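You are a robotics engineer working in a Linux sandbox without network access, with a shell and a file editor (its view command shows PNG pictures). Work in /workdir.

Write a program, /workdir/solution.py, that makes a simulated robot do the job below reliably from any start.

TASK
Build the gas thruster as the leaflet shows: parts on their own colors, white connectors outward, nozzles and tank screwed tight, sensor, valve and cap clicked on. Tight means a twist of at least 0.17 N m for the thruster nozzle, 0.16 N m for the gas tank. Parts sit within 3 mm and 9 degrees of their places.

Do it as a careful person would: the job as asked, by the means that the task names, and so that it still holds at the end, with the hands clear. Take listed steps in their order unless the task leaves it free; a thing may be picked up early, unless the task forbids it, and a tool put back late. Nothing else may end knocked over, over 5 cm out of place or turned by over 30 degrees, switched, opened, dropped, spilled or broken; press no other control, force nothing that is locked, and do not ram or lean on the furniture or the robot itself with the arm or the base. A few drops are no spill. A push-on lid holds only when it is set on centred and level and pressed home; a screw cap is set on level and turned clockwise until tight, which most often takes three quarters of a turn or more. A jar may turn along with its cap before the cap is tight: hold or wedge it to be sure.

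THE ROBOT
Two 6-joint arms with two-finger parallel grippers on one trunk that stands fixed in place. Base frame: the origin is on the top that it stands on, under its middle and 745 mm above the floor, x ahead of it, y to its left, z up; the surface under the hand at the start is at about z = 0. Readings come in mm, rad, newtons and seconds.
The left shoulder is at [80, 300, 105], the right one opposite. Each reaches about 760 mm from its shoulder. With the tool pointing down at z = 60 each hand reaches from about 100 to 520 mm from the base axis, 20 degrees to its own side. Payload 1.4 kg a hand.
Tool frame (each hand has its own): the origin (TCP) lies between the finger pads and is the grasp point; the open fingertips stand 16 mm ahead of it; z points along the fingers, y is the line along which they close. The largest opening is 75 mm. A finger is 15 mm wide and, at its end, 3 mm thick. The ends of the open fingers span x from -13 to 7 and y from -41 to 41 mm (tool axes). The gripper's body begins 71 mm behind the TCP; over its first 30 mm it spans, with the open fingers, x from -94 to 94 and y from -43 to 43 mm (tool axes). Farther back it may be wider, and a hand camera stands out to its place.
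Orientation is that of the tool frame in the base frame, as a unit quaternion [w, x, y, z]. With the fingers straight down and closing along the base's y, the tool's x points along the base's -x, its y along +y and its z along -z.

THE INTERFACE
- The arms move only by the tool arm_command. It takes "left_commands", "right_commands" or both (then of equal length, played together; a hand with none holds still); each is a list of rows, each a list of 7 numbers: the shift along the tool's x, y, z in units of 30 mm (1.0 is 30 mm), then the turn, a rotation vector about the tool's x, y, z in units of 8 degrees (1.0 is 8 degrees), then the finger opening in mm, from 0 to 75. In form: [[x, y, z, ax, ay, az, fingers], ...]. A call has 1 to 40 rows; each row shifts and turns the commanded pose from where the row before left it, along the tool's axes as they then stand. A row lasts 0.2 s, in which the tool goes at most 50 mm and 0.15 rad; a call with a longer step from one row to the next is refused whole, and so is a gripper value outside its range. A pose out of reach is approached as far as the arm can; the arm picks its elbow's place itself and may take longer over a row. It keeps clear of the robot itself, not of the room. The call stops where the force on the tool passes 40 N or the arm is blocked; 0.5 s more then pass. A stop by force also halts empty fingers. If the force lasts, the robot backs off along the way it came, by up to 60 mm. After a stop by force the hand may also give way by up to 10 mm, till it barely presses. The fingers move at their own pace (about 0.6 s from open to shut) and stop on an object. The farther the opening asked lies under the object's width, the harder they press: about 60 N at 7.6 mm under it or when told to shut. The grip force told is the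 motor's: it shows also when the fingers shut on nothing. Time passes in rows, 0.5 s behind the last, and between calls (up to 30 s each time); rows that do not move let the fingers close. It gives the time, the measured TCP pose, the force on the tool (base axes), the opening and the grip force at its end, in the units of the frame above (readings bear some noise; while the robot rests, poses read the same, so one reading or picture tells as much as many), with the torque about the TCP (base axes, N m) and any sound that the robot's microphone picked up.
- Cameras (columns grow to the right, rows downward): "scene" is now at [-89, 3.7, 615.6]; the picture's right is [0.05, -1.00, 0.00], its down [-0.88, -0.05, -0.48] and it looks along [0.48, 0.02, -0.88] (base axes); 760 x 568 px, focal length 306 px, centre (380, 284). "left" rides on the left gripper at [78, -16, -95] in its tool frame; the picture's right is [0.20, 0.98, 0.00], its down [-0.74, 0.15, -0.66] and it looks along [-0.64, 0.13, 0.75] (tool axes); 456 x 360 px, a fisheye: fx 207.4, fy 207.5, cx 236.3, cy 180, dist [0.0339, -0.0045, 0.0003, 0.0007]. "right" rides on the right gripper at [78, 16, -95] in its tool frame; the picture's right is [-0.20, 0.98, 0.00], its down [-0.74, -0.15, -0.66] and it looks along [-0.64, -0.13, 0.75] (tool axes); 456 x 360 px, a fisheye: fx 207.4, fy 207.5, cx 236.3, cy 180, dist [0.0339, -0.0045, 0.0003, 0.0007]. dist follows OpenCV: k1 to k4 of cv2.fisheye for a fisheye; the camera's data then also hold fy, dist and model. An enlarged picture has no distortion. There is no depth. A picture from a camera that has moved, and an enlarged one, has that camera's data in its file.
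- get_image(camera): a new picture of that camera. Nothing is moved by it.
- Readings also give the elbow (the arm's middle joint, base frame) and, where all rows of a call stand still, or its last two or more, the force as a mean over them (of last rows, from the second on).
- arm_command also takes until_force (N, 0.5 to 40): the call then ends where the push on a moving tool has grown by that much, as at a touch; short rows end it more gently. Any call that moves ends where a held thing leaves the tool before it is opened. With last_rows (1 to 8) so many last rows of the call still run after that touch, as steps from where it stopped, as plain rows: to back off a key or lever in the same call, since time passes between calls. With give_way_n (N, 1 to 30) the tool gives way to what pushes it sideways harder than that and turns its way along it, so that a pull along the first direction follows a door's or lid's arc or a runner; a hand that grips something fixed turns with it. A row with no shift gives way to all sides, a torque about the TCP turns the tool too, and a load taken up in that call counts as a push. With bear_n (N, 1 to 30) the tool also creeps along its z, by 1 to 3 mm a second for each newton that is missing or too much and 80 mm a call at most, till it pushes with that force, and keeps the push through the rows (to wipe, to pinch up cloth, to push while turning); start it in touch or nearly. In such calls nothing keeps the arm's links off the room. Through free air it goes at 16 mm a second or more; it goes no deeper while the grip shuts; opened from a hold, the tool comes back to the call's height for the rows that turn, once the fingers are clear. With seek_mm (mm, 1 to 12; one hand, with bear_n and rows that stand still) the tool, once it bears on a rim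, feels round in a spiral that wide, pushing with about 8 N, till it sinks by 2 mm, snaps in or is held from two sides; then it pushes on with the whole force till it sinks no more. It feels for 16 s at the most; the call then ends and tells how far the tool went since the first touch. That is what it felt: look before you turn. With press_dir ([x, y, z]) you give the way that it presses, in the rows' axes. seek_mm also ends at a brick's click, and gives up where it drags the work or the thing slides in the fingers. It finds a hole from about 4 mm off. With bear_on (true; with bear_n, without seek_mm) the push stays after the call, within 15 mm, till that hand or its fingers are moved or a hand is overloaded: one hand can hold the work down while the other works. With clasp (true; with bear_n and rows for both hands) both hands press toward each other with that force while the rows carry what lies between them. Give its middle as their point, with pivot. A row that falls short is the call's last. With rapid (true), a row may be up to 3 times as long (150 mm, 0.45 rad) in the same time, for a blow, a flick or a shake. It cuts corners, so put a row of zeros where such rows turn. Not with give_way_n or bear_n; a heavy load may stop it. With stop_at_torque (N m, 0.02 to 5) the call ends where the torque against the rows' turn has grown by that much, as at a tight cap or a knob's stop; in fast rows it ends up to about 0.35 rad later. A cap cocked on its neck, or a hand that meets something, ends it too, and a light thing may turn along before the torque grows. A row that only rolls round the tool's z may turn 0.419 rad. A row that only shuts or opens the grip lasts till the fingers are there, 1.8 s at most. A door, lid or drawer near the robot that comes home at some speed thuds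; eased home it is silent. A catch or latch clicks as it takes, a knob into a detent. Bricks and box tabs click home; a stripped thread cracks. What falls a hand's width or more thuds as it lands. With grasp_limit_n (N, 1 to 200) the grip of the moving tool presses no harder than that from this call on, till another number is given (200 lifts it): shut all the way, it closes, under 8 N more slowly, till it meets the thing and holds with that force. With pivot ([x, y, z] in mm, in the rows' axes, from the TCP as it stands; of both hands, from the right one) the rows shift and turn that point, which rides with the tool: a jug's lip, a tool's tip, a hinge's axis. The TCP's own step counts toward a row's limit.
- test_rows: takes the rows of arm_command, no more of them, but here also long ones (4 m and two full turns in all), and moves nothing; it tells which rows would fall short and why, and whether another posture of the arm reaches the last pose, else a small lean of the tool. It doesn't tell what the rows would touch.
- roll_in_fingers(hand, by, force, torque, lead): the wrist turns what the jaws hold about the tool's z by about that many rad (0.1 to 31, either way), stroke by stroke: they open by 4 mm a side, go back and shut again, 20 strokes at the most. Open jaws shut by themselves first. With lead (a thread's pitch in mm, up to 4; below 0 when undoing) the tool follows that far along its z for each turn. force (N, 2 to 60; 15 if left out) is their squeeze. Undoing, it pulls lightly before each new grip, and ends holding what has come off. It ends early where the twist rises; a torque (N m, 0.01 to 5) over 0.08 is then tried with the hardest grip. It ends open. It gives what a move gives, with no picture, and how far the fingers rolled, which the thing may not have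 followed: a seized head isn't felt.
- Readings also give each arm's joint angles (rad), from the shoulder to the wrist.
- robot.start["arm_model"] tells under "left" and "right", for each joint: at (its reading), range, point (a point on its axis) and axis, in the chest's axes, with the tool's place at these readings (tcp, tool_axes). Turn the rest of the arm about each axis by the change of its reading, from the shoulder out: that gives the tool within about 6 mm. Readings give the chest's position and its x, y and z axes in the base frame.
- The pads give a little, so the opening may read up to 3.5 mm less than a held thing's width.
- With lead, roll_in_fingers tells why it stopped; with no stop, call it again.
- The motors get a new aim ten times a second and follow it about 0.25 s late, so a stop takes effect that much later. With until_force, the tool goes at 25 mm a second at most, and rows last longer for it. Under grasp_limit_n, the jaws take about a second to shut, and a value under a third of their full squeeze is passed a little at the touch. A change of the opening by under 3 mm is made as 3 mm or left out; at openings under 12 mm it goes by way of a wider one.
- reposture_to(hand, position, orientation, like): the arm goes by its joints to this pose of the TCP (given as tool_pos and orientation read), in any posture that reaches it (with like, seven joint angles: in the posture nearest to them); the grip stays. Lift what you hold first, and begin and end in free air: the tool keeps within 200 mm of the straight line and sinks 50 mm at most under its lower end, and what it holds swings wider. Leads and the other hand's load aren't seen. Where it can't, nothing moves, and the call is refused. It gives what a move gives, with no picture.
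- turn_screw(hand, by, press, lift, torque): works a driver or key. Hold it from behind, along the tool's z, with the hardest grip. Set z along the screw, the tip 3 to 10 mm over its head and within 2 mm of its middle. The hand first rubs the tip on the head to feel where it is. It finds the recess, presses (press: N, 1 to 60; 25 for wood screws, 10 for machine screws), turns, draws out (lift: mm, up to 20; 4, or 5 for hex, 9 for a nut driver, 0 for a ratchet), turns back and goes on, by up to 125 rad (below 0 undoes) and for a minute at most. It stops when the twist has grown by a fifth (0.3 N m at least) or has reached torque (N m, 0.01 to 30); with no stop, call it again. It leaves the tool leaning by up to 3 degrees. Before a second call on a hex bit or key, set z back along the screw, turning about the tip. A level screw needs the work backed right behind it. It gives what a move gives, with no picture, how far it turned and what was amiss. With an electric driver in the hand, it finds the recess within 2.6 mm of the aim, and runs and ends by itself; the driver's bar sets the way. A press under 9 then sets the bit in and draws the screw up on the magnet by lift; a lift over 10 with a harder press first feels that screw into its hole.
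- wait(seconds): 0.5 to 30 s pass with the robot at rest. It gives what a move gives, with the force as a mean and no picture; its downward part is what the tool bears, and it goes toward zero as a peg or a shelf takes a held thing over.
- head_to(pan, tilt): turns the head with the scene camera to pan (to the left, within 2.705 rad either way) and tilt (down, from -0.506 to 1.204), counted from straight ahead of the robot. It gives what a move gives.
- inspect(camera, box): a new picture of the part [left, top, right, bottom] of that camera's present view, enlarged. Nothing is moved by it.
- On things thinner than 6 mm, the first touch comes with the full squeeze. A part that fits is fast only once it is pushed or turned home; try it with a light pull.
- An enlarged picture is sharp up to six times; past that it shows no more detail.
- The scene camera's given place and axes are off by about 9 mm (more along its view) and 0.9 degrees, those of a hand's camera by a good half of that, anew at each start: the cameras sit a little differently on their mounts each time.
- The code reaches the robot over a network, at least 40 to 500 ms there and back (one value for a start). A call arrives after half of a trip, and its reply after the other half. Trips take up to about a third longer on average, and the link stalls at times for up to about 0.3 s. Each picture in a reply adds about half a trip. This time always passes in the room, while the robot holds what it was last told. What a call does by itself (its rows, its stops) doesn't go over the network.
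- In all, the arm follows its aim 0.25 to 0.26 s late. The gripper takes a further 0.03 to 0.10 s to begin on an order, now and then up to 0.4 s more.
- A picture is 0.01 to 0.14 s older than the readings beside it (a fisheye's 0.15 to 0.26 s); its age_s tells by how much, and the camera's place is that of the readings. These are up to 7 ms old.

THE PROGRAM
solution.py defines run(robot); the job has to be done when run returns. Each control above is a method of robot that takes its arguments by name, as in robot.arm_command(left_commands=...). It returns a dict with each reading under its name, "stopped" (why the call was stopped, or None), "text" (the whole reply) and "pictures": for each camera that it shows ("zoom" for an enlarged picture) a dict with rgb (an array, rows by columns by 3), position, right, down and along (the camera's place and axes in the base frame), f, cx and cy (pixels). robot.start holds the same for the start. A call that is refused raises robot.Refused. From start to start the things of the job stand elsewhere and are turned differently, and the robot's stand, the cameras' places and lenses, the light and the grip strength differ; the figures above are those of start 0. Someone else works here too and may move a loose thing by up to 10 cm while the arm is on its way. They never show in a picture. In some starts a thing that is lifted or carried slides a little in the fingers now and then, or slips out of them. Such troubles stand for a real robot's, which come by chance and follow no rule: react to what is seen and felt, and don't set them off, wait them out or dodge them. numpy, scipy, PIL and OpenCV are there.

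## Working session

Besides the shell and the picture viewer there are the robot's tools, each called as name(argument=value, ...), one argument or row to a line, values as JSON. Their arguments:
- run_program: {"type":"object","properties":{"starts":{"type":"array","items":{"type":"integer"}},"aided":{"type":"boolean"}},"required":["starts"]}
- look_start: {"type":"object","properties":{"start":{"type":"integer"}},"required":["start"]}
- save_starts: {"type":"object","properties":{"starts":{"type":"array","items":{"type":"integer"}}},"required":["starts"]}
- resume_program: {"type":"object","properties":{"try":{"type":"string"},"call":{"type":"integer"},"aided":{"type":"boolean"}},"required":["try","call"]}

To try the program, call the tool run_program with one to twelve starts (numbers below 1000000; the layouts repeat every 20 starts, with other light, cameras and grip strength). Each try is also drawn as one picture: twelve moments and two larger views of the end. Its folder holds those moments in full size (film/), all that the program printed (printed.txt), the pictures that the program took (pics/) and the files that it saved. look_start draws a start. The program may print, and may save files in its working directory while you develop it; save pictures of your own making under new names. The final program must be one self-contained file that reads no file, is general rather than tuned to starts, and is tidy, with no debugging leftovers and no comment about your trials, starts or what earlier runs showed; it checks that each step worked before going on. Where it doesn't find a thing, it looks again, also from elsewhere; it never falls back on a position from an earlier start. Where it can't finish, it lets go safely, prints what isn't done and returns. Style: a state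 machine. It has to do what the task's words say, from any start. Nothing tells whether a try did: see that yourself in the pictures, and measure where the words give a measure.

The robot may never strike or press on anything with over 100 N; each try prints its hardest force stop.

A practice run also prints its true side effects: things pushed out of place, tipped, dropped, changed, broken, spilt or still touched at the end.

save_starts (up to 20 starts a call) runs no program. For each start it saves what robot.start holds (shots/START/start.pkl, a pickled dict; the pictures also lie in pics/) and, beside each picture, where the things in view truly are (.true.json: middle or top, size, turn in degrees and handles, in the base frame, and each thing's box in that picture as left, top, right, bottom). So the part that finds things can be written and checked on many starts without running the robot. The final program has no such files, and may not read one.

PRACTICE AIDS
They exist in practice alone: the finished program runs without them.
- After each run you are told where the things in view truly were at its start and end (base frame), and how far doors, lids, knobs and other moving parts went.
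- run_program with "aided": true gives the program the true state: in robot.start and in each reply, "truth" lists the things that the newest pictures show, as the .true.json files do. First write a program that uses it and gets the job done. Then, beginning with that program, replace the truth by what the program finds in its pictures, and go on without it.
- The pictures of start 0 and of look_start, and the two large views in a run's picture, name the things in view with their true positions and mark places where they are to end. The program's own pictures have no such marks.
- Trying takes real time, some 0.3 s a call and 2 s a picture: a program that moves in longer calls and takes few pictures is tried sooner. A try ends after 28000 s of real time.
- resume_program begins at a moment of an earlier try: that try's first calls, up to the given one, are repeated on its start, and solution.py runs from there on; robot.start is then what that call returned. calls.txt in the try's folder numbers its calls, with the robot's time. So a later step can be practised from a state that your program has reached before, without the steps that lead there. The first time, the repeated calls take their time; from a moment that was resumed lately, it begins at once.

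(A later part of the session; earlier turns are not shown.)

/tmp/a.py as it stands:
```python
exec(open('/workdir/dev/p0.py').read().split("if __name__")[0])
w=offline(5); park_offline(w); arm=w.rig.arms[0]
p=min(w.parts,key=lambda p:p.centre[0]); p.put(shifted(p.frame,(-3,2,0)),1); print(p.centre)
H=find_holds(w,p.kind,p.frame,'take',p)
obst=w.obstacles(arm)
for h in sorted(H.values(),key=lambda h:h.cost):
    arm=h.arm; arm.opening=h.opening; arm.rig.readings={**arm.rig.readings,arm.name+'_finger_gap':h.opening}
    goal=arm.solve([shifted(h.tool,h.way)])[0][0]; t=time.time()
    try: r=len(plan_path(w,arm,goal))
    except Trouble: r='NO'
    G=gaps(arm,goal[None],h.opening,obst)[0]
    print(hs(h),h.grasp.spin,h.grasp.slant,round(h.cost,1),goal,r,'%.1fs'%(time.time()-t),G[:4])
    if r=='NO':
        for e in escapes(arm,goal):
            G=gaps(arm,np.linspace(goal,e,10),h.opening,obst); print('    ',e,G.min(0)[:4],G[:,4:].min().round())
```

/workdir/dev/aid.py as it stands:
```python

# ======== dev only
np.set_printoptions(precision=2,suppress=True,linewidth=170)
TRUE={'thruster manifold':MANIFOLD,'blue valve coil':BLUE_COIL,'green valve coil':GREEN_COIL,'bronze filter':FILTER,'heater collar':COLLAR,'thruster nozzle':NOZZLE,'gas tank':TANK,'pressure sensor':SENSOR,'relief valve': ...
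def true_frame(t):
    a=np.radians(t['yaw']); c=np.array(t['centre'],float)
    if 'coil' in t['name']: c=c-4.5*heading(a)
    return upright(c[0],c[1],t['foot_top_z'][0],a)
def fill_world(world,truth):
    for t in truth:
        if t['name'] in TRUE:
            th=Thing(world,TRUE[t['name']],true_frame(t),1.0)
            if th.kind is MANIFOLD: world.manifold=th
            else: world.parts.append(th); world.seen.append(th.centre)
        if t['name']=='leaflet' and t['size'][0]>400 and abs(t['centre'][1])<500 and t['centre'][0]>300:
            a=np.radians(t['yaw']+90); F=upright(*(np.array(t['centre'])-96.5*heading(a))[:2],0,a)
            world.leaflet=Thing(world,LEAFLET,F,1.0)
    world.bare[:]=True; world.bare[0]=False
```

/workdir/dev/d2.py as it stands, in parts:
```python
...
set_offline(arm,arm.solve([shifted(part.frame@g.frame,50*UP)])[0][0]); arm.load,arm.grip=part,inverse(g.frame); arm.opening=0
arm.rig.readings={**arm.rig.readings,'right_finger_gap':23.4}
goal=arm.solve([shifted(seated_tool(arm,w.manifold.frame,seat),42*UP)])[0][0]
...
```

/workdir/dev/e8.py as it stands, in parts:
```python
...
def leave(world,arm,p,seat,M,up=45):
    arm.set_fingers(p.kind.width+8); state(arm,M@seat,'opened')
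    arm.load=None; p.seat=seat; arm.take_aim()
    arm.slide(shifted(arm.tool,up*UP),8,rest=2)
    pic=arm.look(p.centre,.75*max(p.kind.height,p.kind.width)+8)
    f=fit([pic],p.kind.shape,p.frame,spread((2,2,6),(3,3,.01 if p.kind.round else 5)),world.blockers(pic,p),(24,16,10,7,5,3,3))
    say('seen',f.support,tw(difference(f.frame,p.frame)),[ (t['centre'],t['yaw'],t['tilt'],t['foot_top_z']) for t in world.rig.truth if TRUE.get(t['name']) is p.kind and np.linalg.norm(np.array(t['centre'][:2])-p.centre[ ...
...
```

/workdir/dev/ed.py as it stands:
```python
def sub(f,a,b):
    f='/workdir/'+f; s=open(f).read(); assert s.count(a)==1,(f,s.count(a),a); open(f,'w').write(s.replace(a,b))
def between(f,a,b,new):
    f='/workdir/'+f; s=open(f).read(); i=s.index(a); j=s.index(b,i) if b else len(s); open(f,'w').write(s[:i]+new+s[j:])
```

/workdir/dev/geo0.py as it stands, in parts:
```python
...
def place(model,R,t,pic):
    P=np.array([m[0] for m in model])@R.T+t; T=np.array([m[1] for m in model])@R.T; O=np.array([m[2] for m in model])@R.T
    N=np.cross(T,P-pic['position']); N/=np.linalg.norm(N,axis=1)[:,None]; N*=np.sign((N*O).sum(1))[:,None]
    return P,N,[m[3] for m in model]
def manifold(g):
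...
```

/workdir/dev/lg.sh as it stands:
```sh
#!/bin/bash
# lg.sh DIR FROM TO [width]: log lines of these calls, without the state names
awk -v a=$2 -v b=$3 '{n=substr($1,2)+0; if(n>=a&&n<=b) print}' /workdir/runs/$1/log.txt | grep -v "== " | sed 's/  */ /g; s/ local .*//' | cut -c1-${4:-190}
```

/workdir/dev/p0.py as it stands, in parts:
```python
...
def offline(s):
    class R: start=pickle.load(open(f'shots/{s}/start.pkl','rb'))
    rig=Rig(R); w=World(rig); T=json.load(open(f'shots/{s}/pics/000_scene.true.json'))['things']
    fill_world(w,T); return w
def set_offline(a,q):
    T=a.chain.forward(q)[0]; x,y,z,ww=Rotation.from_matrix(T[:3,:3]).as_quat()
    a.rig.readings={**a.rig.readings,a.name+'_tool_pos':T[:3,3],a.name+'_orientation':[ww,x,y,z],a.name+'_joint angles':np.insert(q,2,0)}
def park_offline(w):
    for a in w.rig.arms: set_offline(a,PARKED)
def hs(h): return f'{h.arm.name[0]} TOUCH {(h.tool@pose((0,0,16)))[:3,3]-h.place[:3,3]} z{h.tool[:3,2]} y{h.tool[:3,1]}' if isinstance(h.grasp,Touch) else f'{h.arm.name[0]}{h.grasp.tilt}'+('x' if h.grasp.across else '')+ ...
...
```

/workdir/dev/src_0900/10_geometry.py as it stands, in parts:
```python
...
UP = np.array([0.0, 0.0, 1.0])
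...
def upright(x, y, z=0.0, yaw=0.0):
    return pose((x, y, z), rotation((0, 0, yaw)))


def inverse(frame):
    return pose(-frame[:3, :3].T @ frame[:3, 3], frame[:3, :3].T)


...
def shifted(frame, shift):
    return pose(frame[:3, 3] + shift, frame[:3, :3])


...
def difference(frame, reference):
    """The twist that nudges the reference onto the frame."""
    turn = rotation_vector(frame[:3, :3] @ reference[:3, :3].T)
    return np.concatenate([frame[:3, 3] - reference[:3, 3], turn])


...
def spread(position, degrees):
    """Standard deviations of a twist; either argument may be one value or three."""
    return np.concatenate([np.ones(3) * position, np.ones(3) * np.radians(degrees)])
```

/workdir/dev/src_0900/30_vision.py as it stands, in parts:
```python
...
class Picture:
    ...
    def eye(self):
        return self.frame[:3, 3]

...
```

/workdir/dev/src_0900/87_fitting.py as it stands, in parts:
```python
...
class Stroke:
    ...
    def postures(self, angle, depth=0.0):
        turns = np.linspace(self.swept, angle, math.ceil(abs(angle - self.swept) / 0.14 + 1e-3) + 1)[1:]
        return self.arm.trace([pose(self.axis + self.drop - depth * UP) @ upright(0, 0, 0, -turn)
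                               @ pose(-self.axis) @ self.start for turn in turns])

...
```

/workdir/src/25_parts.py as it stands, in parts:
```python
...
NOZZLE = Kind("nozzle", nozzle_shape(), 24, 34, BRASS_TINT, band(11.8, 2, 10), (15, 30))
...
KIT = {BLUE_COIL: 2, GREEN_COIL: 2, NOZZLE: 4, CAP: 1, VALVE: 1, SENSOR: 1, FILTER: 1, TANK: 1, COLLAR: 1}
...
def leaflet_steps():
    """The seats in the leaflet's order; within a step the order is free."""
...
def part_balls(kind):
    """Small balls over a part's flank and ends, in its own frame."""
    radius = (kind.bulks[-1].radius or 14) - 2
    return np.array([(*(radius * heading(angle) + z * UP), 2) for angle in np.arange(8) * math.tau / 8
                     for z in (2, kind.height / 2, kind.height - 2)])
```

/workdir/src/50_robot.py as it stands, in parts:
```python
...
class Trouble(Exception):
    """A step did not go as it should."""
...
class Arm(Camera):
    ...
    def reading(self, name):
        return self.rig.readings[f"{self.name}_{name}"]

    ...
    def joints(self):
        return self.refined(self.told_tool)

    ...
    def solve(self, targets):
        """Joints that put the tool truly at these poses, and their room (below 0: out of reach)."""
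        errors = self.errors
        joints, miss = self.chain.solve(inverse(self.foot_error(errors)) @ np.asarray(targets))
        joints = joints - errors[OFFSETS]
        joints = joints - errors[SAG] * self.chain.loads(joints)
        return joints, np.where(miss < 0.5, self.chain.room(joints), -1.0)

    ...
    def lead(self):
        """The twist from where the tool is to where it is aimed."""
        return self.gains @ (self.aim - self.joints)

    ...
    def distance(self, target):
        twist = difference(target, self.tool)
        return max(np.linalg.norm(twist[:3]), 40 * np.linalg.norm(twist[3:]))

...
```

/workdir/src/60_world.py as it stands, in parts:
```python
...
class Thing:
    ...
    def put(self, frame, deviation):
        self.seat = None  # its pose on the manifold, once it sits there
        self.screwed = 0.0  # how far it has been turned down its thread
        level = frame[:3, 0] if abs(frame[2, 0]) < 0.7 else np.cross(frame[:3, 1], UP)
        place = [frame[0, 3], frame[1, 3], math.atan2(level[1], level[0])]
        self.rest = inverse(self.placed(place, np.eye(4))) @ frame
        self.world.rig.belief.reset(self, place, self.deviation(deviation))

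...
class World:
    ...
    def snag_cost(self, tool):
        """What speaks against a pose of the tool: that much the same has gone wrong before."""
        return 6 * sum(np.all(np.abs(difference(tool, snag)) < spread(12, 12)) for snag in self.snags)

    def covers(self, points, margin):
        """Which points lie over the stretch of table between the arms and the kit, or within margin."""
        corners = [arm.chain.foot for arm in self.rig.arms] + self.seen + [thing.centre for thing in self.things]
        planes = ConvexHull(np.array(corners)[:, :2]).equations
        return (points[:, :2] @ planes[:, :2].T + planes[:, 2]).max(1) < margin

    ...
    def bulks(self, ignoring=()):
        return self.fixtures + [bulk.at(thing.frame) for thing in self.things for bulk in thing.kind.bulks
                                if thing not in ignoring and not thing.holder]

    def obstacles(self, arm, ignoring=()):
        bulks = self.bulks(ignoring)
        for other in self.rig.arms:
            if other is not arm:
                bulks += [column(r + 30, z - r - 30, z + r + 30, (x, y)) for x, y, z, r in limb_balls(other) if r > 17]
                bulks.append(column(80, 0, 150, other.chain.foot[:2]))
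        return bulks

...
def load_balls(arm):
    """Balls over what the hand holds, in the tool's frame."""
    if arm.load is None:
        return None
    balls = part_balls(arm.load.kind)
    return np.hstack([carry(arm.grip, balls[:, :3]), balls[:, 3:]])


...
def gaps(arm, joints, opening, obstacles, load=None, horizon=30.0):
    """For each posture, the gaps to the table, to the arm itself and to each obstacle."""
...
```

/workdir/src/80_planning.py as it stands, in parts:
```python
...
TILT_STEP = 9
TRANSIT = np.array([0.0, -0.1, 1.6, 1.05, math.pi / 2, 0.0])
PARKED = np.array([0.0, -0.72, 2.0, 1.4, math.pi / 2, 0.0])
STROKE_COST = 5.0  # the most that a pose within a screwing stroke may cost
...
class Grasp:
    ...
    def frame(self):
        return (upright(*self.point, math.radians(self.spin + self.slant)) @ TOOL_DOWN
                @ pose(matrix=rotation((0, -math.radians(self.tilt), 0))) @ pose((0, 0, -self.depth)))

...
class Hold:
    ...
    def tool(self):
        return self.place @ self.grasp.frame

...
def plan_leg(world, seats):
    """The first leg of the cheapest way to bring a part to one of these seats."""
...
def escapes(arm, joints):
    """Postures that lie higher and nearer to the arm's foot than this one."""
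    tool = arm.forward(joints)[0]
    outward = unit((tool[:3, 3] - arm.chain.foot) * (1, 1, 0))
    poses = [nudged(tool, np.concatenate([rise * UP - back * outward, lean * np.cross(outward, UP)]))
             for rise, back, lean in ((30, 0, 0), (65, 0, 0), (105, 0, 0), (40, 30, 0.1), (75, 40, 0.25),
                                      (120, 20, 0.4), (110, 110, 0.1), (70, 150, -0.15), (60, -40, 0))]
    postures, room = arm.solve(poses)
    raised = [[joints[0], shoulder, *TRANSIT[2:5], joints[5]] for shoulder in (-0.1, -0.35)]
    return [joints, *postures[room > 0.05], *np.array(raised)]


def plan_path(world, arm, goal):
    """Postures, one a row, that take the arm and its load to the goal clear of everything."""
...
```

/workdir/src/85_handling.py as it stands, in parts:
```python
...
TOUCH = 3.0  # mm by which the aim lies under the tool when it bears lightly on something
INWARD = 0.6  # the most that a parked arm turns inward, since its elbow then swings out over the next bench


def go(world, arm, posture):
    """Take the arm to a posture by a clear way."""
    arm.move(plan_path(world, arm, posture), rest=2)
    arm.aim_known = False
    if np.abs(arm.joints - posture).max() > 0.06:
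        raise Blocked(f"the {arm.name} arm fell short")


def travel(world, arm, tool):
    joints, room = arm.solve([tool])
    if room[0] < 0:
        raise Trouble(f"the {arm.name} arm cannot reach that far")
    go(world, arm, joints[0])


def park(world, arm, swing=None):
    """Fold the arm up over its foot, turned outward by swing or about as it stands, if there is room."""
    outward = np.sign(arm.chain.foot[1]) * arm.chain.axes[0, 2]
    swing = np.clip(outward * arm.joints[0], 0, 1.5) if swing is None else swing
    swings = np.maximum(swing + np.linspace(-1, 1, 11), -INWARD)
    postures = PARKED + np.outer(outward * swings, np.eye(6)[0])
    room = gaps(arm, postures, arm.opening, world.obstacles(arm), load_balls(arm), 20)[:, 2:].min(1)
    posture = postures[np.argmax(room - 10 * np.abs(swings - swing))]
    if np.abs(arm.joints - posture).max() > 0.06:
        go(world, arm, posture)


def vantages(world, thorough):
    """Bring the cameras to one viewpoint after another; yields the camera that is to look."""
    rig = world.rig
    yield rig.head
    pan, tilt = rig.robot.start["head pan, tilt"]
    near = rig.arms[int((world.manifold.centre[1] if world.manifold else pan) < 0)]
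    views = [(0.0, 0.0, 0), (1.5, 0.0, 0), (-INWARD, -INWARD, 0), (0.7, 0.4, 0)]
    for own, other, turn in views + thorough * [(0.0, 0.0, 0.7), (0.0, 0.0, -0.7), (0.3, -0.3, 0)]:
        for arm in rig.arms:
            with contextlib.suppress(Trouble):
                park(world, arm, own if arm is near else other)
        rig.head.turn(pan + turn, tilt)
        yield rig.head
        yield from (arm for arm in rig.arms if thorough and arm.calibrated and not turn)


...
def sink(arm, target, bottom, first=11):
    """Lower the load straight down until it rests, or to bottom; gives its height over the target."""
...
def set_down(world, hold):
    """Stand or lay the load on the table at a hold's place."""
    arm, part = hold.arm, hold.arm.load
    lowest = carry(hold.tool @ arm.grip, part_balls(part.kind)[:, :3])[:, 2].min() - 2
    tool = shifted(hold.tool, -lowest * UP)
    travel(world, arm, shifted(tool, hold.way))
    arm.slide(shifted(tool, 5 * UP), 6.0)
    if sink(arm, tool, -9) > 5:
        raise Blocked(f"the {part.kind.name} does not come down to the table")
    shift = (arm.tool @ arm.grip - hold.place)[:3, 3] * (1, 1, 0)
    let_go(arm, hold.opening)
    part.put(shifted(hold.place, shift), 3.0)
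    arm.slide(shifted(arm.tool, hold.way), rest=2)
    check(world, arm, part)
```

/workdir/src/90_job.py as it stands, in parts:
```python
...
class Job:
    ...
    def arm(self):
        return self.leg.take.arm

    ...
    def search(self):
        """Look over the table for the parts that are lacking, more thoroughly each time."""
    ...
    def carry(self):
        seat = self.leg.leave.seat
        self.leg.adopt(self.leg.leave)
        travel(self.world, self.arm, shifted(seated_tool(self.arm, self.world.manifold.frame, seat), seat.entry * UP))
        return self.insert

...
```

```bash
cd /workdir && grep -n "TRANSIT" src/* && cat > /tmp/e.py <<'E'
exec(open('/workdir/dev/ed.py').read())
sub('src/80_planning.py','''TRANSIT = np.array([0.0, -0.1, 1.6, 1.05, math.pi / 2, 0.0])
''','''RAISED = [(-0.1, 1.6, 1.05, math.pi / 2), (-0.35, 1.6, 1.45, math.pi / 2)]  # the middle joints, to swing round with
''')
sub('src/80_planning.py','''    raised = [[joints[0], shoulder, *TRANSIT[2:5], joints[5]] for shoulder in (-0.1, -0.35)]
    return [joints, *postures[room > 0.05], *np.array(raised)]''','''    return [joints, *postures[room > 0.05], *np.array([[joints[0], *middle, joints[5]] for middle in RAISED])]''')
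sub('src/60_world.py','''        return 6 * sum(np.all(np.abs(difference(tool, snag)) < spread(12, 12)) for snag in self.snags)''','''        count = sum(np.all(np.abs(difference(tool, snag)) < spread(12, 12)) for snag in self.snags)
        return 6 * count if count < 3 else np.inf''')
E
python3 /tmp/e.py; python3 /tmp/a.py | cut -c1-120 | head; cat > dev/p2.py <<'E'
"""are there paths for the planned legs, with parts put anywhere?"""
exec(open('/workdir/dev/p0.py').read().split("if __name__")[0])
rng=np.random.default_rng(int(sys.argv[1])); T0=time.time(); n=bad=0
def hop(w,arm,tool,opening):
    arm.opening=opening; arm.rig.readings={**arm.rig.readings,arm.name+'_finger_gap':max(opening,20 if arm.load else 0)}
    goal=arm.solve([tool])[0][0] if tool.ndim==2 else tool
    path=plan_path(w,arm,goal); set_offline(arm,goal); return len(path)
while time.time()-T0<float(sys.argv[2]):
    s=int(rng.choice([0,2,4,5,6,7,8,9,10,11,12,13,14,15,16,17,18,19])); w=offline(s); park_offline(w); steps=leaflet_steps()
    k=int(rng.choice([0,0,0,1,1,2,2,2,3,4,5])); seats=[x for st in steps[:k] for x in st]; st=steps[k]; rng.shuffle(st); j=rng.integers(len(st)); seats+=st[:j]; seat=st[j]
    if any(sum(p.kind is k_ for p in w.parts)<n_ for k_,n_ in KIT.items()): continue
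    for x in seats: next(p for p in w.parts if p.kind is x.kind and p.seat is None).seat=x.home
    P=[p for p in w.parts if p.kind is seat.kind and p.seat is None]; p=P[0]
    for o in P[1:]: w.parts.remove(o)
    for _ in range(200):
        xy=np.array([rng.uniform(-60,700),rng.uniform(-600,600)]); F=upright(*xy,0,rng.uniform(0,6.3))
        pts=carry(F,part_balls(p.kind)[:,:3]); d=[np.linalg.norm(F[:3,3]-a.chain.foot) for a in w.rig.arms]
        if min(b.distance(pts).min() for b in w.bulks([p]))>15 and 130<min(d)<680 and w.covers(F[None,:3,3],80)[0] and (xy[0]>80 or abs(xy[1])<200) and carry(inverse(w.leaflet.frame),F[:3,3])[0]<100: break
    p.put(F,1); n+=1; stage='plan'
    try:
        leg=plan_leg(w,[seat]); arm=leg.take.arm
        stage='take'; hop(w,arm,shifted(leg.take.tool,leg.take.way),leg.take.opening)
        if isinstance(leg.take.grasp,Touch): continue
        q=arm.solve([shifted(leg.take.tool,v) for v in (50*UP,30*UP+leg.take.way/2,leg.take.way)]); set_offline(arm,q[0][np.argmax(q[1]>0.04)])
        arm.load,arm.grip=p,inverse(leg.leave.grasp.frame)
        stage='leave'; hop(w,arm,shifted(leg.leave.tool,seat.entry*UP if leg.leave.seat else leg.leave.way),0)
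        arm.load=None; p.put(leg.leave.place,1)
        if leg.leave.seat: p.seat=seat.home
        set_offline(arm,arm.solve([shifted(leg.leave.tool,leg.leave.way)])[0][0])
        stage='park'; hop(w,arm,PARKED,leg.leave.opening)
    except Trouble as e:
        bad+=1; print(s,p.kind.name,xy.round(),stage,e,stage!='plan' and (hs(leg.take),leg.leave.place[:2,3].round()),flush=True)
print(n,bad)
E
(python3 dev/p2.py 1 300 > /tmp/a1.txt & python3 dev/p2.py 2 300 > /tmp/a2.txt; wait; cat /tmp/a1.txt /tmp/a2.txt)
```

```text
src/80_planning.py:6:TRANSIT = np.array([0.0, -0.1, 1.6, 1.05, math.pi / 2, 0.0])
src/80_planning.py:301:    raised = [[joints[0], shoulder, *TRANSIT[2:5], joints[5]] for shoulder in (-0.1, -0.35)]
[-34.73 102.52  12.  ]
l-45 180 0 4.2 [ 2.74  0.28  2.19  1.16  2.22 -0.83] 37 0.1s [29.18 19.21 30.   30.  ]
l-45t 180 0 5.1 [ 2.75  0.3   2.17  1.18  2.21 -0.81] 37 0.1s [28.87 23.66 30.   30.  ]
l-45t 180 0 5.6 [ 2.74  0.28  2.18  1.17  2.21 -0.83] 37 0.1s [30.   20.44 30.   30.  ]
l-36s 180 -20 6.3 [ 2.77 -0.08  2.44  0.95  2.18 -1.25] 40 0.1s [30.  21.6 30.  30. ]
l-36s 180 -20 6.8 [ 2.75 -0.09  2.45  0.95  2.19 -1.28] 40 0.1s [30.   18.65 30.   30.  ]
l-36st 180 -20 7.7 [ 2.78 -0.08  2.44  0.96  2.18 -1.25] 40 0.1s [30.   22.42 30.   30.  ]
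l-36st 180 -20 8.2 [ 2.76 -0.09  2.44  0.96  2.19 -1.27] 40 0.1s [30.   19.47 30.   30.  ]
17 blue coil [ 35. -35.] leave the right arm finds no clear way ('r-45x', array([100., -90.]))
9 filter [195. 176.] take the right arm finds no clear way ('r-9', array([ 386., -145.]))
5 sensor [-40.  65.] plan the sensor cannot be got at where it seems to be False
17 nozzle [ -5. -27.] plan the nozzle cannot be got at where it seems to be False
12 green coil [-14. -46.] plan the green coil cannot be got at where it seems to be False
8 nozzle [187. 187.] take the right arm finds no clear way ('r-18', array([ 230., -261.]))
18 green coil [ -2. -12.] plan the green coil cannot be got at where it seems to be False
325 7
5 nozzle [197. 180.] take the right arm finds no clear way ('r-9', array([ 288., -193.]))
4 green coil [-8.  3.] plan the green coil cannot be got at where it seems to be False
18 blue coil [-12.  51.] plan the blue coil cannot be got at where it seems to be False
0 valve [-11.   9.] plan the valve cannot be got at where it seems to be False
14 nozzle [-8. 20.] plan the nozzle cannot be got at where it seems to be False
0 nozzle [-1. -4.] plan the nozzle cannot be got at where it seems to be False
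9 tank [249. 238.] leave the right arm finds no clear way ('r45', array([ 386., -145.]))
0 blue coil [ 216. -187.] leave the left arm finds no clear way ('l-18', array([310., 137.]))
2 green coil [-2. 19.] plan the green coil cannot be got at where it seems to be False
4 tank [  0. -22.] plan the tank cannot be got at where it seems to be False
341 10
```

```bash
cd /workdir && cat > /tmp/e.py <<'E'
exec(open('/workdir/dev/ed.py').read())
between('src/85_handling.py','def travel(','def park(','''def travel(world, arm, tool):
    """Take the tool to a pose; if there is no clear way, the other arm first turns aside."""
    joints, room = arm.solve([tool])
    if room[0] < 0:
        raise Trouble(f"the {arm.name} arm cannot reach that far")
    try:
        plan_path(world, arm, joints[0])
    except Trouble:
        park(world, next(other for other in world.rig.arms if other is not arm), OUTWARD)
    go(world, arm, joints[0])


''')
sub('src/85_handling.py','''INWARD = 0.6  # the most that a parked arm turns inward, since its elbow then swings out over the next bench
''','''INWARD, OUTWARD = 0.6, 1.5  # how far a parked arm may turn; inward, its elbow swings out toward the next bench
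''')
sub('src/85_handling.py','np.clip(outward * arm.joints[0], 0, 1.5)','np.clip(outward * arm.joints[0], 0, OUTWARD)')
sub('src/85_handling.py','(1.5, 0.0, 0), (-INWARD','(OUTWARD, 0.0, 0), (-INWARD')
sub('dev/p2.py','''    path=plan_path(w,arm,goal); set''','''    try: plan_path(w,arm,goal)
    except Trouble:
        o=[a for a in w.rig.arms if a is not arm][0]; print('aside',end=' '); set_offline(o,PARKED+np.eye(6)[0]*1.5*np.sign(o.chain.foot[1])*o.chain.axes[0,2])
    path=plan_path(w,arm,goal); set''')
E
python3 /tmp/e.py; (python3 dev/p2.py 1 300 > /tmp/a1.txt & python3 dev/p2.py 2 300 > /tmp/a2.txt; wait; cat /tmp/a1.txt /tmp/a2.txt | grep -v "^[0-9]* [a-z ]*\[[^]]*\] plan"); grep -n "TROUBLE" runs/033_start11[037]/log.txt | cut -c1-130
```

```text
aside 17 blue coil [ 35. -35.] leave the right arm finds no clear way ('r-45x', array([100., -90.]))
aside 5 sensor [-40.  65.] plan the sensor cannot be got at where it seems to be False
aside aside 8 nozzle [187. 187.] leave the right arm finds no clear way ('r-18', array([ 230., -261.]))
333 6
aside aside 5 nozzle [197. 180.] leave the right arm finds no clear way ('r-9', array([ 288., -193.]))
aside aside 2 green coil [-2. 19.] plan the green coil cannot be got at where it seems to be False
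357 8
runs/033_start110/log.txt:112:[345 474s] TROUBLE the blue coil is not where it was
runs/033_start110/log.txt:125:[370 529s] TROUBLE the blue coil had to be drawn over the table
runs/033_start113/log.txt:29:[56 79s] TROUBLE the green coil had to be drawn over the table
runs/033_start113/log.txt:40:[71 114s] TROUBLE the collar had to be drawn over the table
runs/033_start113/log.txt:126:[219 362s] TROUBLE the green coil sticks 19 mm over its seat
runs/033_start113/log.txt:387:[725 1220s] TROUBLE the collar had to be drawn over the table
runs/033_start113/log.txt:398:[745 1255s] TROUBLE the collar had to be drawn over the table
runs/033_start113/log.txt:564:[1062 1749s] TROUBLE the collar had to be drawn over the table
runs/033_start113/log.txt:575:[1076 1785s] TROUBLE the collar had to be drawn over the table
runs/033_start113/log.txt:606:[1129 1892s] TROUBLE the collar sticks 5 mm over its seat
runs/033_start117/log.txt:29:[67 92s] TROUBLE the blue coil is not where it was
runs/033_start117/log.txt:46:[117 177s] TROUBLE the blue coil does not come down to the table
runs/033_start117/log.txt:56:[127 196s] TROUBLE the blue coil does not come down to the table
runs/033_start117/log.txt:84:[134 212s] TROUBLE the blue coil has left the fingers
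runs/033_start117/log.txt:140:[253 393s] TROUBLE the blue coil has left the fingers
```

```bash
cd /workdir && cat > /tmp/a.py <<'E'
exec(open('/workdir/dev/p0.py').read().split("if __name__")[0])
w=offline(5); park_offline(w); steps=leaflet_steps()
for x in steps[0]: next(p for p in w.parts if p.kind is x.kind and p.seat is None).seat=x.home
P=[p for p in w.parts if p.kind is NOZZLE]; p=P[0]
for o in P[1:]: w.parts.remove(o)
p.put(upright(197,180),1)
seat=min(steps[1],key=lambda s:np.linalg.norm((w.manifold.frame@s.home)[:2,3]-(288,-193)))
leg=plan_leg(w,[seat]); arm=leg.take.arm; print(hs(leg.take),leg.cost)
o=w.rig.arms[0]; set_offline(o,PARKED+np.eye(6)[0]*1.5*np.sign(o.chain.foot[1])*o.chain.axes[0,2])
set_offline(arm,arm.solve([shifted(leg.take.tool,50*UP)])[0][0]); arm.load,arm.grip=p,inverse(leg.leave.grasp.frame); arm.opening=0; arm.rig.readings={**arm.rig.readings,'right_finger_gap':24}
obst=w.obstacles(arm); goal=arm.solve([shifted(leg.leave.tool,20*UP)])[0][0]
for q in (arm.joints,goal):
    G=gaps(arm,q[None],24,obst,load_balls(arm))[0]; print(q,G[:2],G[2:].min(),obst[G[2:].argmin()].frame[:3,3])
    for e in escapes(arm,q):
        G=gaps(arm,np.linspace(q,e,10),24,obst,load_balls(arm)); print('    ',e,G.min(0)[:2],G[:,2:].min().round(),obst[G[:,2:].min(0).argmin()].frame[:3,3].round())
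E
python3 /tmp/a.py; dev/lg.sh 033_start117 100 140 200 | grep -v "^\[[0-9]* [0-9]*s\] \[" | head -30
```

```text
r-9 7.740878654906531
[1.16 0.81 0.92 1.34 1.42 1.95] [30. 30.] 20.814604190460997 [ 55.29 233.17 204.13]
     [1.16 0.81 0.92 1.34 1.42 1.95] [30. 30.] 21.0 [ 55. 233. 204.]
     [1.16 0.84 0.75 1.48 1.42 1.95] [30. 30.] 21.0 [ 55. 233. 204.]
     [1.15 0.55 1.21 1.21 1.41 1.94] [30. 30.] 11.0 [ 53. 204. 237.]
     [1.14 0.37 1.38 1.07 1.38 1.93] [30. 30.] 1.0 [ 49. 146. 303.]
     [1.14 0.34 1.32 1.02 1.36 1.94] [30. 30.] 0.0 [ 51. 169. 372.]
     [1.11 0.24 1.36 1.37 1.4  1.91] [30. 30.] -15.0 [ 48. 129. 361.]
     [ 1.16 -0.1   1.6   1.05  1.57  1.95] [30. 30.] -29.0 [ 48. 129. 361.]
     [ 1.16 -0.35  1.6   1.45  1.57  1.95] [30. 30.] -31.0 [ 48. 129. 361.]
[ 0.72 -0.07  2.1   1.11  1.73 -1.48] [30. 30.] 12.085599476558697 [ 288.04 -193.3    23.5 ]
     [ 0.72 -0.07  2.1   1.11  1.73 -1.48] [30. 30.] 12.0 [ 288. -193.   23.]
     [ 0.72 -0.09  1.99  1.23  1.73 -1.48] [30. 30.] 12.0 [ 288. -193.   23.]
     [ 0.72 -0.09  1.86  1.37  1.73 -1.48] [30. 30.] 12.0 [ 288. -193.   23.]
     [ 0.78 -0.28  2.12  1.22  1.76 -1.42] [30. 30.] 12.0 [ 288. -193.   23.]
     [ 0.84 -0.44  2.11  1.25  1.83 -1.36] [30. 30.] 12.0 [ 288. -193.   23.]
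     [ 0.85 -0.45  1.99  1.25  1.88 -1.37] [30. 30.] 12.0 [ 288. -193.   23.]
     [ 0.68  0.05  1.74  1.35  1.73 -1.52] [30. 30.] 12.0 [ 288. -193.   23.]
     [ 0.72 -0.1   1.6   1.05  1.57 -1.48] [30. 30.] 12.0 [ 288. -193.   23.]
     [ 0.72 -0.35  1.6   1.45  1.57 -1.48] [30. 30.] 12.0 [ 288. -193.   23.]
[102 150s] plan_leg 1.2s blue coil r tilt0 lev14 spin0 at[ 284. -150.] c0.7 -> r tilt0 lev14 spin0 at[405. -65.] c3.2 SEAT
[105 161s] lookalike [0. 0. 0.] e56 -> 80
[105 161s] check r blue coil s0.86 n124 moved [-0.25 0.76 -0.08]
[110 167s] close_on gap 23.6 grip vs plan [ 0.47 -0. 0.13]
[113 170s] check_load blue coil FAILED s0.26 n23 gap 23.1 change [0. 0. 0. 0. 0. 0.]
[117 177s] sink to -9 () {} calls 1 foot [ 0.18 0.86 17.12] lead [ -0.38 -0.82 -24.84] F [ 1.9 1.1 17.6] Tz -0.01
[117 177s] TROUBLE the blue coil does not come down to the table
[118 178s] take_aim moved [-3.1 -1.1 1.51 -0.05 0.23 0.08] F [-2.2 -1.2 -1.8] Tz 0.01
[122 183s] find_manifold True s0.91 n391 (array([ 439.04, -133.94, 20.87]), np.float64(-99.0))
[127 196s] sink to -9 () {} calls 1 foot [ 0.55 -0.62 16.57] lead [ -1.25 0.8 -24.1 ] F [ 3. 2.4 18.7] Tz -0.01
[127 196s] TROUBLE the blue coil does not come down to the table
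[132 202s] find_manifold True s0.91 n391 (array([ 439.08, -133.99, 20.87]), np.float64(-99.0))
[134 212s] * arm_command {} stopped in row 12 (right hand): the held thing left the tool; the commanded pose is now the measured one {}
[134 212s] go off [ 71.38 -68.07 58.29 8.77 -2.57 -37.17] dq [-0.42 -0.25 -0. 0.1 0. 0.23] known False rows 17 F [ 0.3 -0.5 0.1] Tz -0.01
[134 212s] TROUBLE the blue coil has left the fingers
[139 220s] found scene blue coil(222,-113) m0.96 -valve
```

```bash
cd /workdir && cat > /tmp/e.py <<'E'
exec(open('/workdir/dev/ed.py').read())
between('src/85_handling.py','''    try:
        plan_path(world, arm, joints[0])''','''    go(world, arm, joints[0])


def park''','''    for swing in (OUTWARD / 2, OUTWARD):
        with contextlib.suppress(Trouble):
            plan_path(world, arm, joints[0])
            break
        park(world, next(other for other in world.rig.arms if other is not arm), swing)
''')
sub('src/85_handling.py','''    if sink(arm, tool, -9) > 5:
''','''    if sink(arm, tool, -9) > 5 and arm.reading("wrist_force")[2] < -arm.lead[2] / 4:
''')
E
python3 /tmp/e.py; grep -E "TROUBLE|plan_leg.*collar|found.*collar|check . collar" runs/033_start113/log.txt | cut -c1-210 | sed 's/  */ /g; s/ local.*//'; dev/lg.sh 033_start113 1100 1154 150
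```

```text
[6 0s] found scene collar(790,-226) m0.89 nozzle(445,-481) m0.73 -nozzle
[56 79s] TROUBLE the green coil had to be drawn over the table
[61 87s] found scene collar(792,-230) m0.89 green coil(648,-430) m0.71 nozzle(396,-397) m0.72 nozzle(343,-284) m0.68 -nozzle -nozzle -collar
[61 87s] plan_leg 1.7s collar r TOUCH [ 777.52 -230.32 30. ] z[ 0.8 0.38 -0.45] y[0.41 0.2 0.89] at[ 792. -230.] -> r TOUCH [ 677.52 -230.32 30. ] z[ 0.8 0.38 -0.45] y[0.41 0.2 0.89] at[ 692. -230.]
[64 100s] check r collar s0.99 n287 moved [-0.94 2.28 0. ]
[71 114s] TROUBLE the collar had to be drawn over the table
[76 123s] found scene green coil(549,-409) m0.94 collar(722,-223) LYING m0.73 nozzle(396,-397) m0.72 -green coil -nozzle
[219 362s] TROUBLE the green coil sticks 19 mm over its seat
[710 1196s] plan_leg 0.9s collar r TOUCH [ 739.86 -211.87 58. ] z[ 0.8 0.09 -0.59] y[0.33 0.75 0.57] at[ 734. -217.] -> r TOUCH [ 653.26 -261.87 58. ] z[ 0.8 0.09 -0.59] y[0.33 0.75 0.57] at[ 647. -26
[713 1202s] check r collar s0.85 n247 moved [-0.58 1.64 0.22]
[725 1220s] TROUBLE the collar had to be drawn over the table
[730 1228s] found scene sensor(297,-319) m0.84 collar(681,-280) LYING m0.80 -sensor
[730 1228s] plan_leg 1.0s collar r TOUCH [ 711.4 -262.37 58. ] z[ 0.71 0.02 -0.71] y[0.71 0.02 0.71] at[ 681. -294.] -> r TOUCH [ 624.8 -312.37 58. ] z[ 0.71 0.02 -0.71] y[0.71 0.02 0.71] at[ 594. -34
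[733 1236s] check r collar s0.73 n214 moved [-0.25 1.07 0.22]
[745 1255s] TROUBLE the collar had to be drawn over the table
[750 1263s] found scene collar(597,-324) LYING m0.57
[781 1299s] found scene collar(597,-325) LYING m0.59 -collar
[1053 1724s] plan_leg 6.8s collar r TOUCH [ 628.06 -306.58 58. ] z[ 0.42 -0.02 -0.91] y[ 0.91 -0.04 0.42] at[ 598. -338.] -> r TOUCH [ 541.45 -356.58 58. ] z[ 0.42 -0.02 -0.91] y[ 0.91 -0.04 0.42] at[ 5
[1056 1735s] check r collar s0.71 n208 moved [-0.52 -1.15 -0.35]
[1062 1749s] TROUBLE the collar had to be drawn over the table
[1067 1757s] found scene collar(515,-357) LYING m0.62
[1067 1757s] plan_leg 8.5s collar r TOUCH [ 546.03 -339.66 58. ] z[ 0.42 -0.05 -0.91] y[ 0.12 0.99 -0. ] at[ 515. -371.] -> r TOUCH [ 459.43 -389.66 58. ] z[ 0.42 -0.05 -0.91] y[ 0.12 0.99 -0. ] at[ 4
[1070 1771s] check r collar s0.81 n236 moved [0.43 0.9 0.04]
[1076 1785s] TROUBLE the collar had to be drawn over the table
[1081 1792s] found scene collar(481,-402) LYING m0.88
[1081 1792s] plan_leg 7.3s collar r tilt90 lev20 spin180 at[ 484. -416.] c1.2 -> r tilt90 lev20 spin180 at[ 183. -108.] c1.0 STOP
[1084 1805s] check r collar s0.71 n140 moved [ 0.77 1.03 -0.01]
[1100 1832s] check r collar s0.82 n161 moved [ 0.6 -0.38 -0.26]
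[1101 1835s] plan_leg 0.1s collar r tilt45 lev20 spin180 at[ 184. -110.] c2.6 -> r tilt45 lev20 spin45 at[ 478. -222.] c9.1 SEAT
[1104 1840s] check r collar s0.76 n222 moved [-0.21 -0.32 -0.11]
[1129 1892s] TROUBLE the collar sticks 5 mm over its seat
[1100 1832s] check r collar s0.82 n161 moved [ 0.6 -0.38 -0.26]
[1101 1835s] plan_leg 0.1s collar r tilt45 lev20 spin180 at[ 184. -110.] c2.6 -> r tilt45 lev20 spin45 at[ 478. -222.] c9.1 SEAT
[1104 1840s] check r collar s0.76 n222 moved [-0.21 -0.32 -0.11]
[1108 1846s] close_on gap 54.1 grip vs plan [ 0.24 -0. -0.72]
[1111 1849s] check_load collar s0.77 n191 gap 54.1 change [-0.5 -0.63 1.94 0.22 0.06 -0.5 ]
[1113 1856s] check_load collar s0.84 n208 gap 54.1 change [-0.13 -0.03 0.17 -0.01 -0.04 0.02]
[1114 1856s] check r manifold s0.79 n902 moved [-0.15 0.27 -0.02]
[1125 1870s] sink to -7.0 () {'first': 8} calls 6 foot [0.19 0.74 4.95] lead [-0.66 0.03 -5.11] F [ 1. -1.8 3.6] Tz -0.02
[1126 1876s] wiggle 7.0 foot [ 0.97 -0.85 5.74] lead [-0.75 0.87 -3.75]
[1127 1881s] wiggle 8.0 foot [0.54 0.04 5.39] lead [-0.47 -0.05 -2.65]
[1128 1886s] wiggle 9.0 foot [0.05 0.64 5.5 ] lead [-0.17 -0.38 -3.09]
[1129 1892s] wiggle 10.0 foot [0.66 0.76 5.77] lead [-0.76 -0.83 -3.29]
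[1129 1892s] TROUBLE the collar sticks 5 mm over its seat
[1132 1898s] check_load collar s0.81 n206 gap 53.8 change [ 4.1 0.12 4.21 -0.14 -0.27 0.31]
[1133 1898s] check r manifold s0.80 n895 moved [-0.05 -0.46 -0.1 ]
[1135 1900s] check_load collar s0.77 n198 gap 53.8 change [-0. 0.02 0.05 -0.01 0.01 0.03]
[1136 1900s] check r manifold s0.80 n859 moved [-0.01 0.25 0.03]
[1143 1910s] sink to -7.0 () {'first': 8} calls 3 foot [ 0. 0.07 36.49] lead [-0.04 0.01 -3.06] F [ 0.1 -1.1 1.4] Tz -0.02
[1144 1916s] wiggle 7.0 foot [-0.21 -0.76 33.84] lead [ 0.23 0.59 -0.37]
[1148 1921s] sink to -7.0 () {} calls 4 foot [ 0.41 0.4 -0.62] lead [-0.91 0.21 -6.35] F [ 1. -0.4 4.1] Tz -0.02
[1152 1926s] check r manifold s0.78 n891 moved [ 0.19 -0.33 -0.03]
[1153 1926s] check_seat s0.50 n73 [-0.6 -0.84 -0.79 -3.54 1.9 0.01]
```

```bash
cd /workdir && cat > dev/tq.py <<'E'
import sys,re,glob
for d in sorted(glob.glob('/workdir/runs/%s_*'%sys.argv[1])):
    out=[];cur=[]
    for l in open(d+'/log.txt'):
        m=re.search(r'turn (-?\d+)/(\d+) total (-?\d+).*lag (-?[\d.]+).*Tz (-?[\d.]+)',l)
        if m: cur.append((int(m[3]),float(m[5]),float(m[4]),int(m[1])))
        elif cur and '== VERIFY' in l or cur and 'TROUBLE' in l:
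            free=sorted(c[1] for c in cur[-14:-4]); base=free[len(free)//2] if free else 0
            out.append('%d:%.2f/%.2f(b%.2f)'%(cur[-1][0],cur[-1][1],max(c[1] for c in cur),base)+('!' if 'TROUBLE' in l else '')); cur=[]
    print(d.split('start')[1],*out)
E
python3 dev/tq.py 033; grep -A22 "total 14[0-9][0-9]" runs/033_start102/log.txt | head -12 | cut -c1-150 | sed 's/  */ /g'
```

```text
100 1480:0.40/0.40(b0.07) 1470:0.35/0.35(b0.10) 1452:0.43/0.43(b0.07) 1454:0.46/0.50(b0.03) 1437:0.51/0.51(b0.08)
101 1474:0.43/0.43(b0.08) 1467:0.36/0.36(b0.09) 1456:0.46/0.46(b0.08) 1463:0.44/0.44(b0.06) 1446:0.53/0.53(b0.10)
102 1475:0.37/0.41(b0.18) 1464:0.43/0.43(b0.05) 1450:0.40/0.40(b0.07) 1459:0.37/0.37(b0.08) 1439:0.73/0.73(b0.10)
104 1467:0.35/0.35(b0.05) 1472:0.40/0.40(b0.16) 1462:0.40/0.40(b0.08) 1456:0.36/0.36(b0.04) 1444:0.57/0.57(b0.08)
105
106 1459:0.36/0.36(b0.08) 1455:0.41/0.41(b0.06) 1458:0.40/0.40(b0.08) 1456:0.48/0.48(b0.10) 1438:0.45/0.45(b0.09)
110 1466:0.33/0.34(b0.06) 1457:0.42/0.42(b0.07) 1460:0.39/0.39(b0.07) 1463:0.38/0.38(b0.07) 1443:0.58/0.58(b0.08)
112 1459:0.33/0.33(b0.07) 1459:0.41/0.41(b0.08) 1448:0.40/0.40(b0.02) 1456:0.47/0.47(b0.03) 1441:0.70/0.70(b0.08)
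113 1465:0.34/0.34(b0.06) 1478:0.36/0.36(b0.06) 1458:0.40/0.40(b0.04) 1452:0.37/0.41(b0.08) 1443:0.55/0.55(b0.08)
115 1458:0.43/0.43(b0.07) 1459:0.37/0.41(b0.08) 1454:0.40/0.40(b0.07) 1457:0.47/0.47(b0.08) 1435:0.32/0.33(b0.08)
116 1460:0.35/0.37(b0.07) 1456:0.39/0.39(b0.08) 1457:0.39/0.40(b0.07) 1468:0.43/0.43(b0.06) 1436:0.47/0.47(b0.09)
117 1459:0.35/0.38(b0.07) 1454:0.43/0.43(b0.05) 1458:0.40/0.40(b0.08) 1515:0.49/0.49(b0.27) 1439:0.35/0.35(b0.06)
[427 641s] turn 9/10 total 1401 moved [ 0.55 0.12 -0.05] lag -0.9 F [ 0.5 -2.5 10.2] Tz 0.04
[428 642s] turn 7/8 total 1408 moved [-0.34 -0.26 -0.06] lag -1.0 F [ 0.9 -1.4 8.7] Tz 0.02
[429 643s] turn 7/7 total 1415 moved [ 0.41 0.23 -0.05] lag -0.8 F [ 0.6 -2.3 9. ] Tz 0.07
[430 645s] turn 6/7 total 1421 moved [-0.33 -0.23 -0.01] lag -0.9 F [ 1. -0.5 9.4] Tz 0.06
[431 646s] turn 7/7 total 1428 moved [ 0.48 0.28 -0.08] lag -0.6 F [ 1.1 -1.1 8.9] Tz 0.02
[432 648s] turn 7/7 total 1434 moved [ 0.06 -0.11 -0.12] lag -0.7 F [ 0.8 -2.3 8.6] Tz 0.09
[433 649s] turn 7/7 total 1441 moved [-0.17 -0.18 0.02] lag -0.7 F [ 0.6 -2. 10.4] Tz 0.06
[434 650s] turn 6/7 total 1447 moved [-0.22 -0.09 -0.07] lag -1.4 F [ 1.4 -3.5 11.4] Tz 0.18
[435 652s] turn 5/7 total 1452 moved [ 0.37 0.35 -0.06] lag -1.8 F [-0.1 -1.3 9.3] Tz 0.2
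[436 653s] turn 3/5 total 1455 moved [ 0.18 0.62 -0.22] lag -2.0 F [-1.2 1.5 7.8] Tz 0.29
[437 655s] turn 3/5 total 1458 moved [-0.01 -0.25 -0.01] lag -2.2 F [-0.3 -2.4 9.4] Tz 0.31
[438 656s] turn 3/5 total 1461 moved [ 0.49 0.5 -0.06] lag -2.0 F [-0.3 -1.9 7.7] Tz 0.28
```

```bash
cd /workdir && python3 - <<'E'
import re,glob
for d in sorted(glob.glob('/workdir/runs/033_*')+glob.glob('/workdir/runs/027_*')):
    cur=[];last=None
    for l in open(d+'/log.txt'):
        m=re.search(r'turn (-?\d+)/(\d+) total (-?\d+).*lag (-?[\d.]+).*Tz (-?[\d.]+)',l)
        if m: cur.append('%s/%s:%s'%(m[1],m[2],m[5]))
        elif cur and '== VERIFY' in l: last=cur; cur=[]
    if last: print(d[-8:],*last[-6:])
E
```

```text
_start63 6/7:0.18 5/7:0.33 3/5:0.31 3/5:0.29 3/5:0.3 3/5:0.39
_start65 6/7:0.05 6/7:0.1 6/7:0.16 6/7:0.24 3/5:0.34 3/5:0.36
_start67 6/7:0.24 4/5:0.3 3/5:0.26 3/5:0.26 2/5:0.49 2/5:0.63
_start68 7/7:0.14 7/7:0.23 5/5:0.23 4/5:0.29 3/5:0.38 3/5:0.49
_start69 3/5:0.13 5/7:0.21 3/5:0.33 2/5:0.27 2/5:0.3 3/5:0.35
_start71 7/7:0.23 4/5:0.19 4/5:0.27 4/5:0.26 3/5:0.42 2/5:0.6
_start74 4/5:0.21 4/5:0.2 4/5:0.26 4/5:0.31 4/5:0.33 3/5:0.5
_start77 4/5:0.22 4/5:0.21 4/5:0.26 3/5:0.25 3/5:0.41 1/5:0.67
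_start78 5/7:0.26 4/5:0.27 3/5:0.26 3/5:0.3 1/5:0.68 0/5:0.75
_start79 5/7:0.21 3/5:0.25 3/5:0.24 3/5:0.31 2/5:0.42 2/5:0.48
_start93 4/5:0.2 3/5:0.22 3/5:0.24 3/5:0.31 3/5:0.33 2/5:0.45
start100 4/5:0.23 4/5:0.21 4/5:0.32 4/5:0.24 4/5:0.31 2/5:0.51
start101 5/7:0.22 3/5:0.26 3/5:0.21 3/5:0.26 3/5:0.35 2/5:0.53
start102 4/5:0.18 6/7:0.28 3/5:0.28 3/5:0.3 1/5:0.65 1/5:0.73
start104 6/7:0.23 4/5:0.27 4/5:0.25 4/5:0.24 2/5:0.57 1/5:0.57
start106 6/7:0.2 4/5:0.19 4/5:0.28 4/5:0.29 3/5:0.37 2/5:0.45
start110 3/5:0.26 3/5:0.26 3/5:0.31 3/5:0.34 2/5:0.31 1/5:0.58
start112 6/7:0.2 4/5:0.22 3/5:0.28 3/5:0.29 2/5:0.58 1/5:0.7
start113 6/7:0.18 7/7:0.24 4/5:0.25 5/5:0.22 3/5:0.45 4/5:0.55
start115 6/7:0.05 6/7:0.15 5/7:0.17 5/7:0.21 3/5:0.33 3/5:0.32
start116 6/7:0.12 5/7:0.27 3/5:0.29 3/5:0.32 3/5:0.25 2/5:0.47
start117 7/7:0.09 6/7:0.15 6/7:0.17 5/7:0.3 3/5:0.33 3/5:0.35
```

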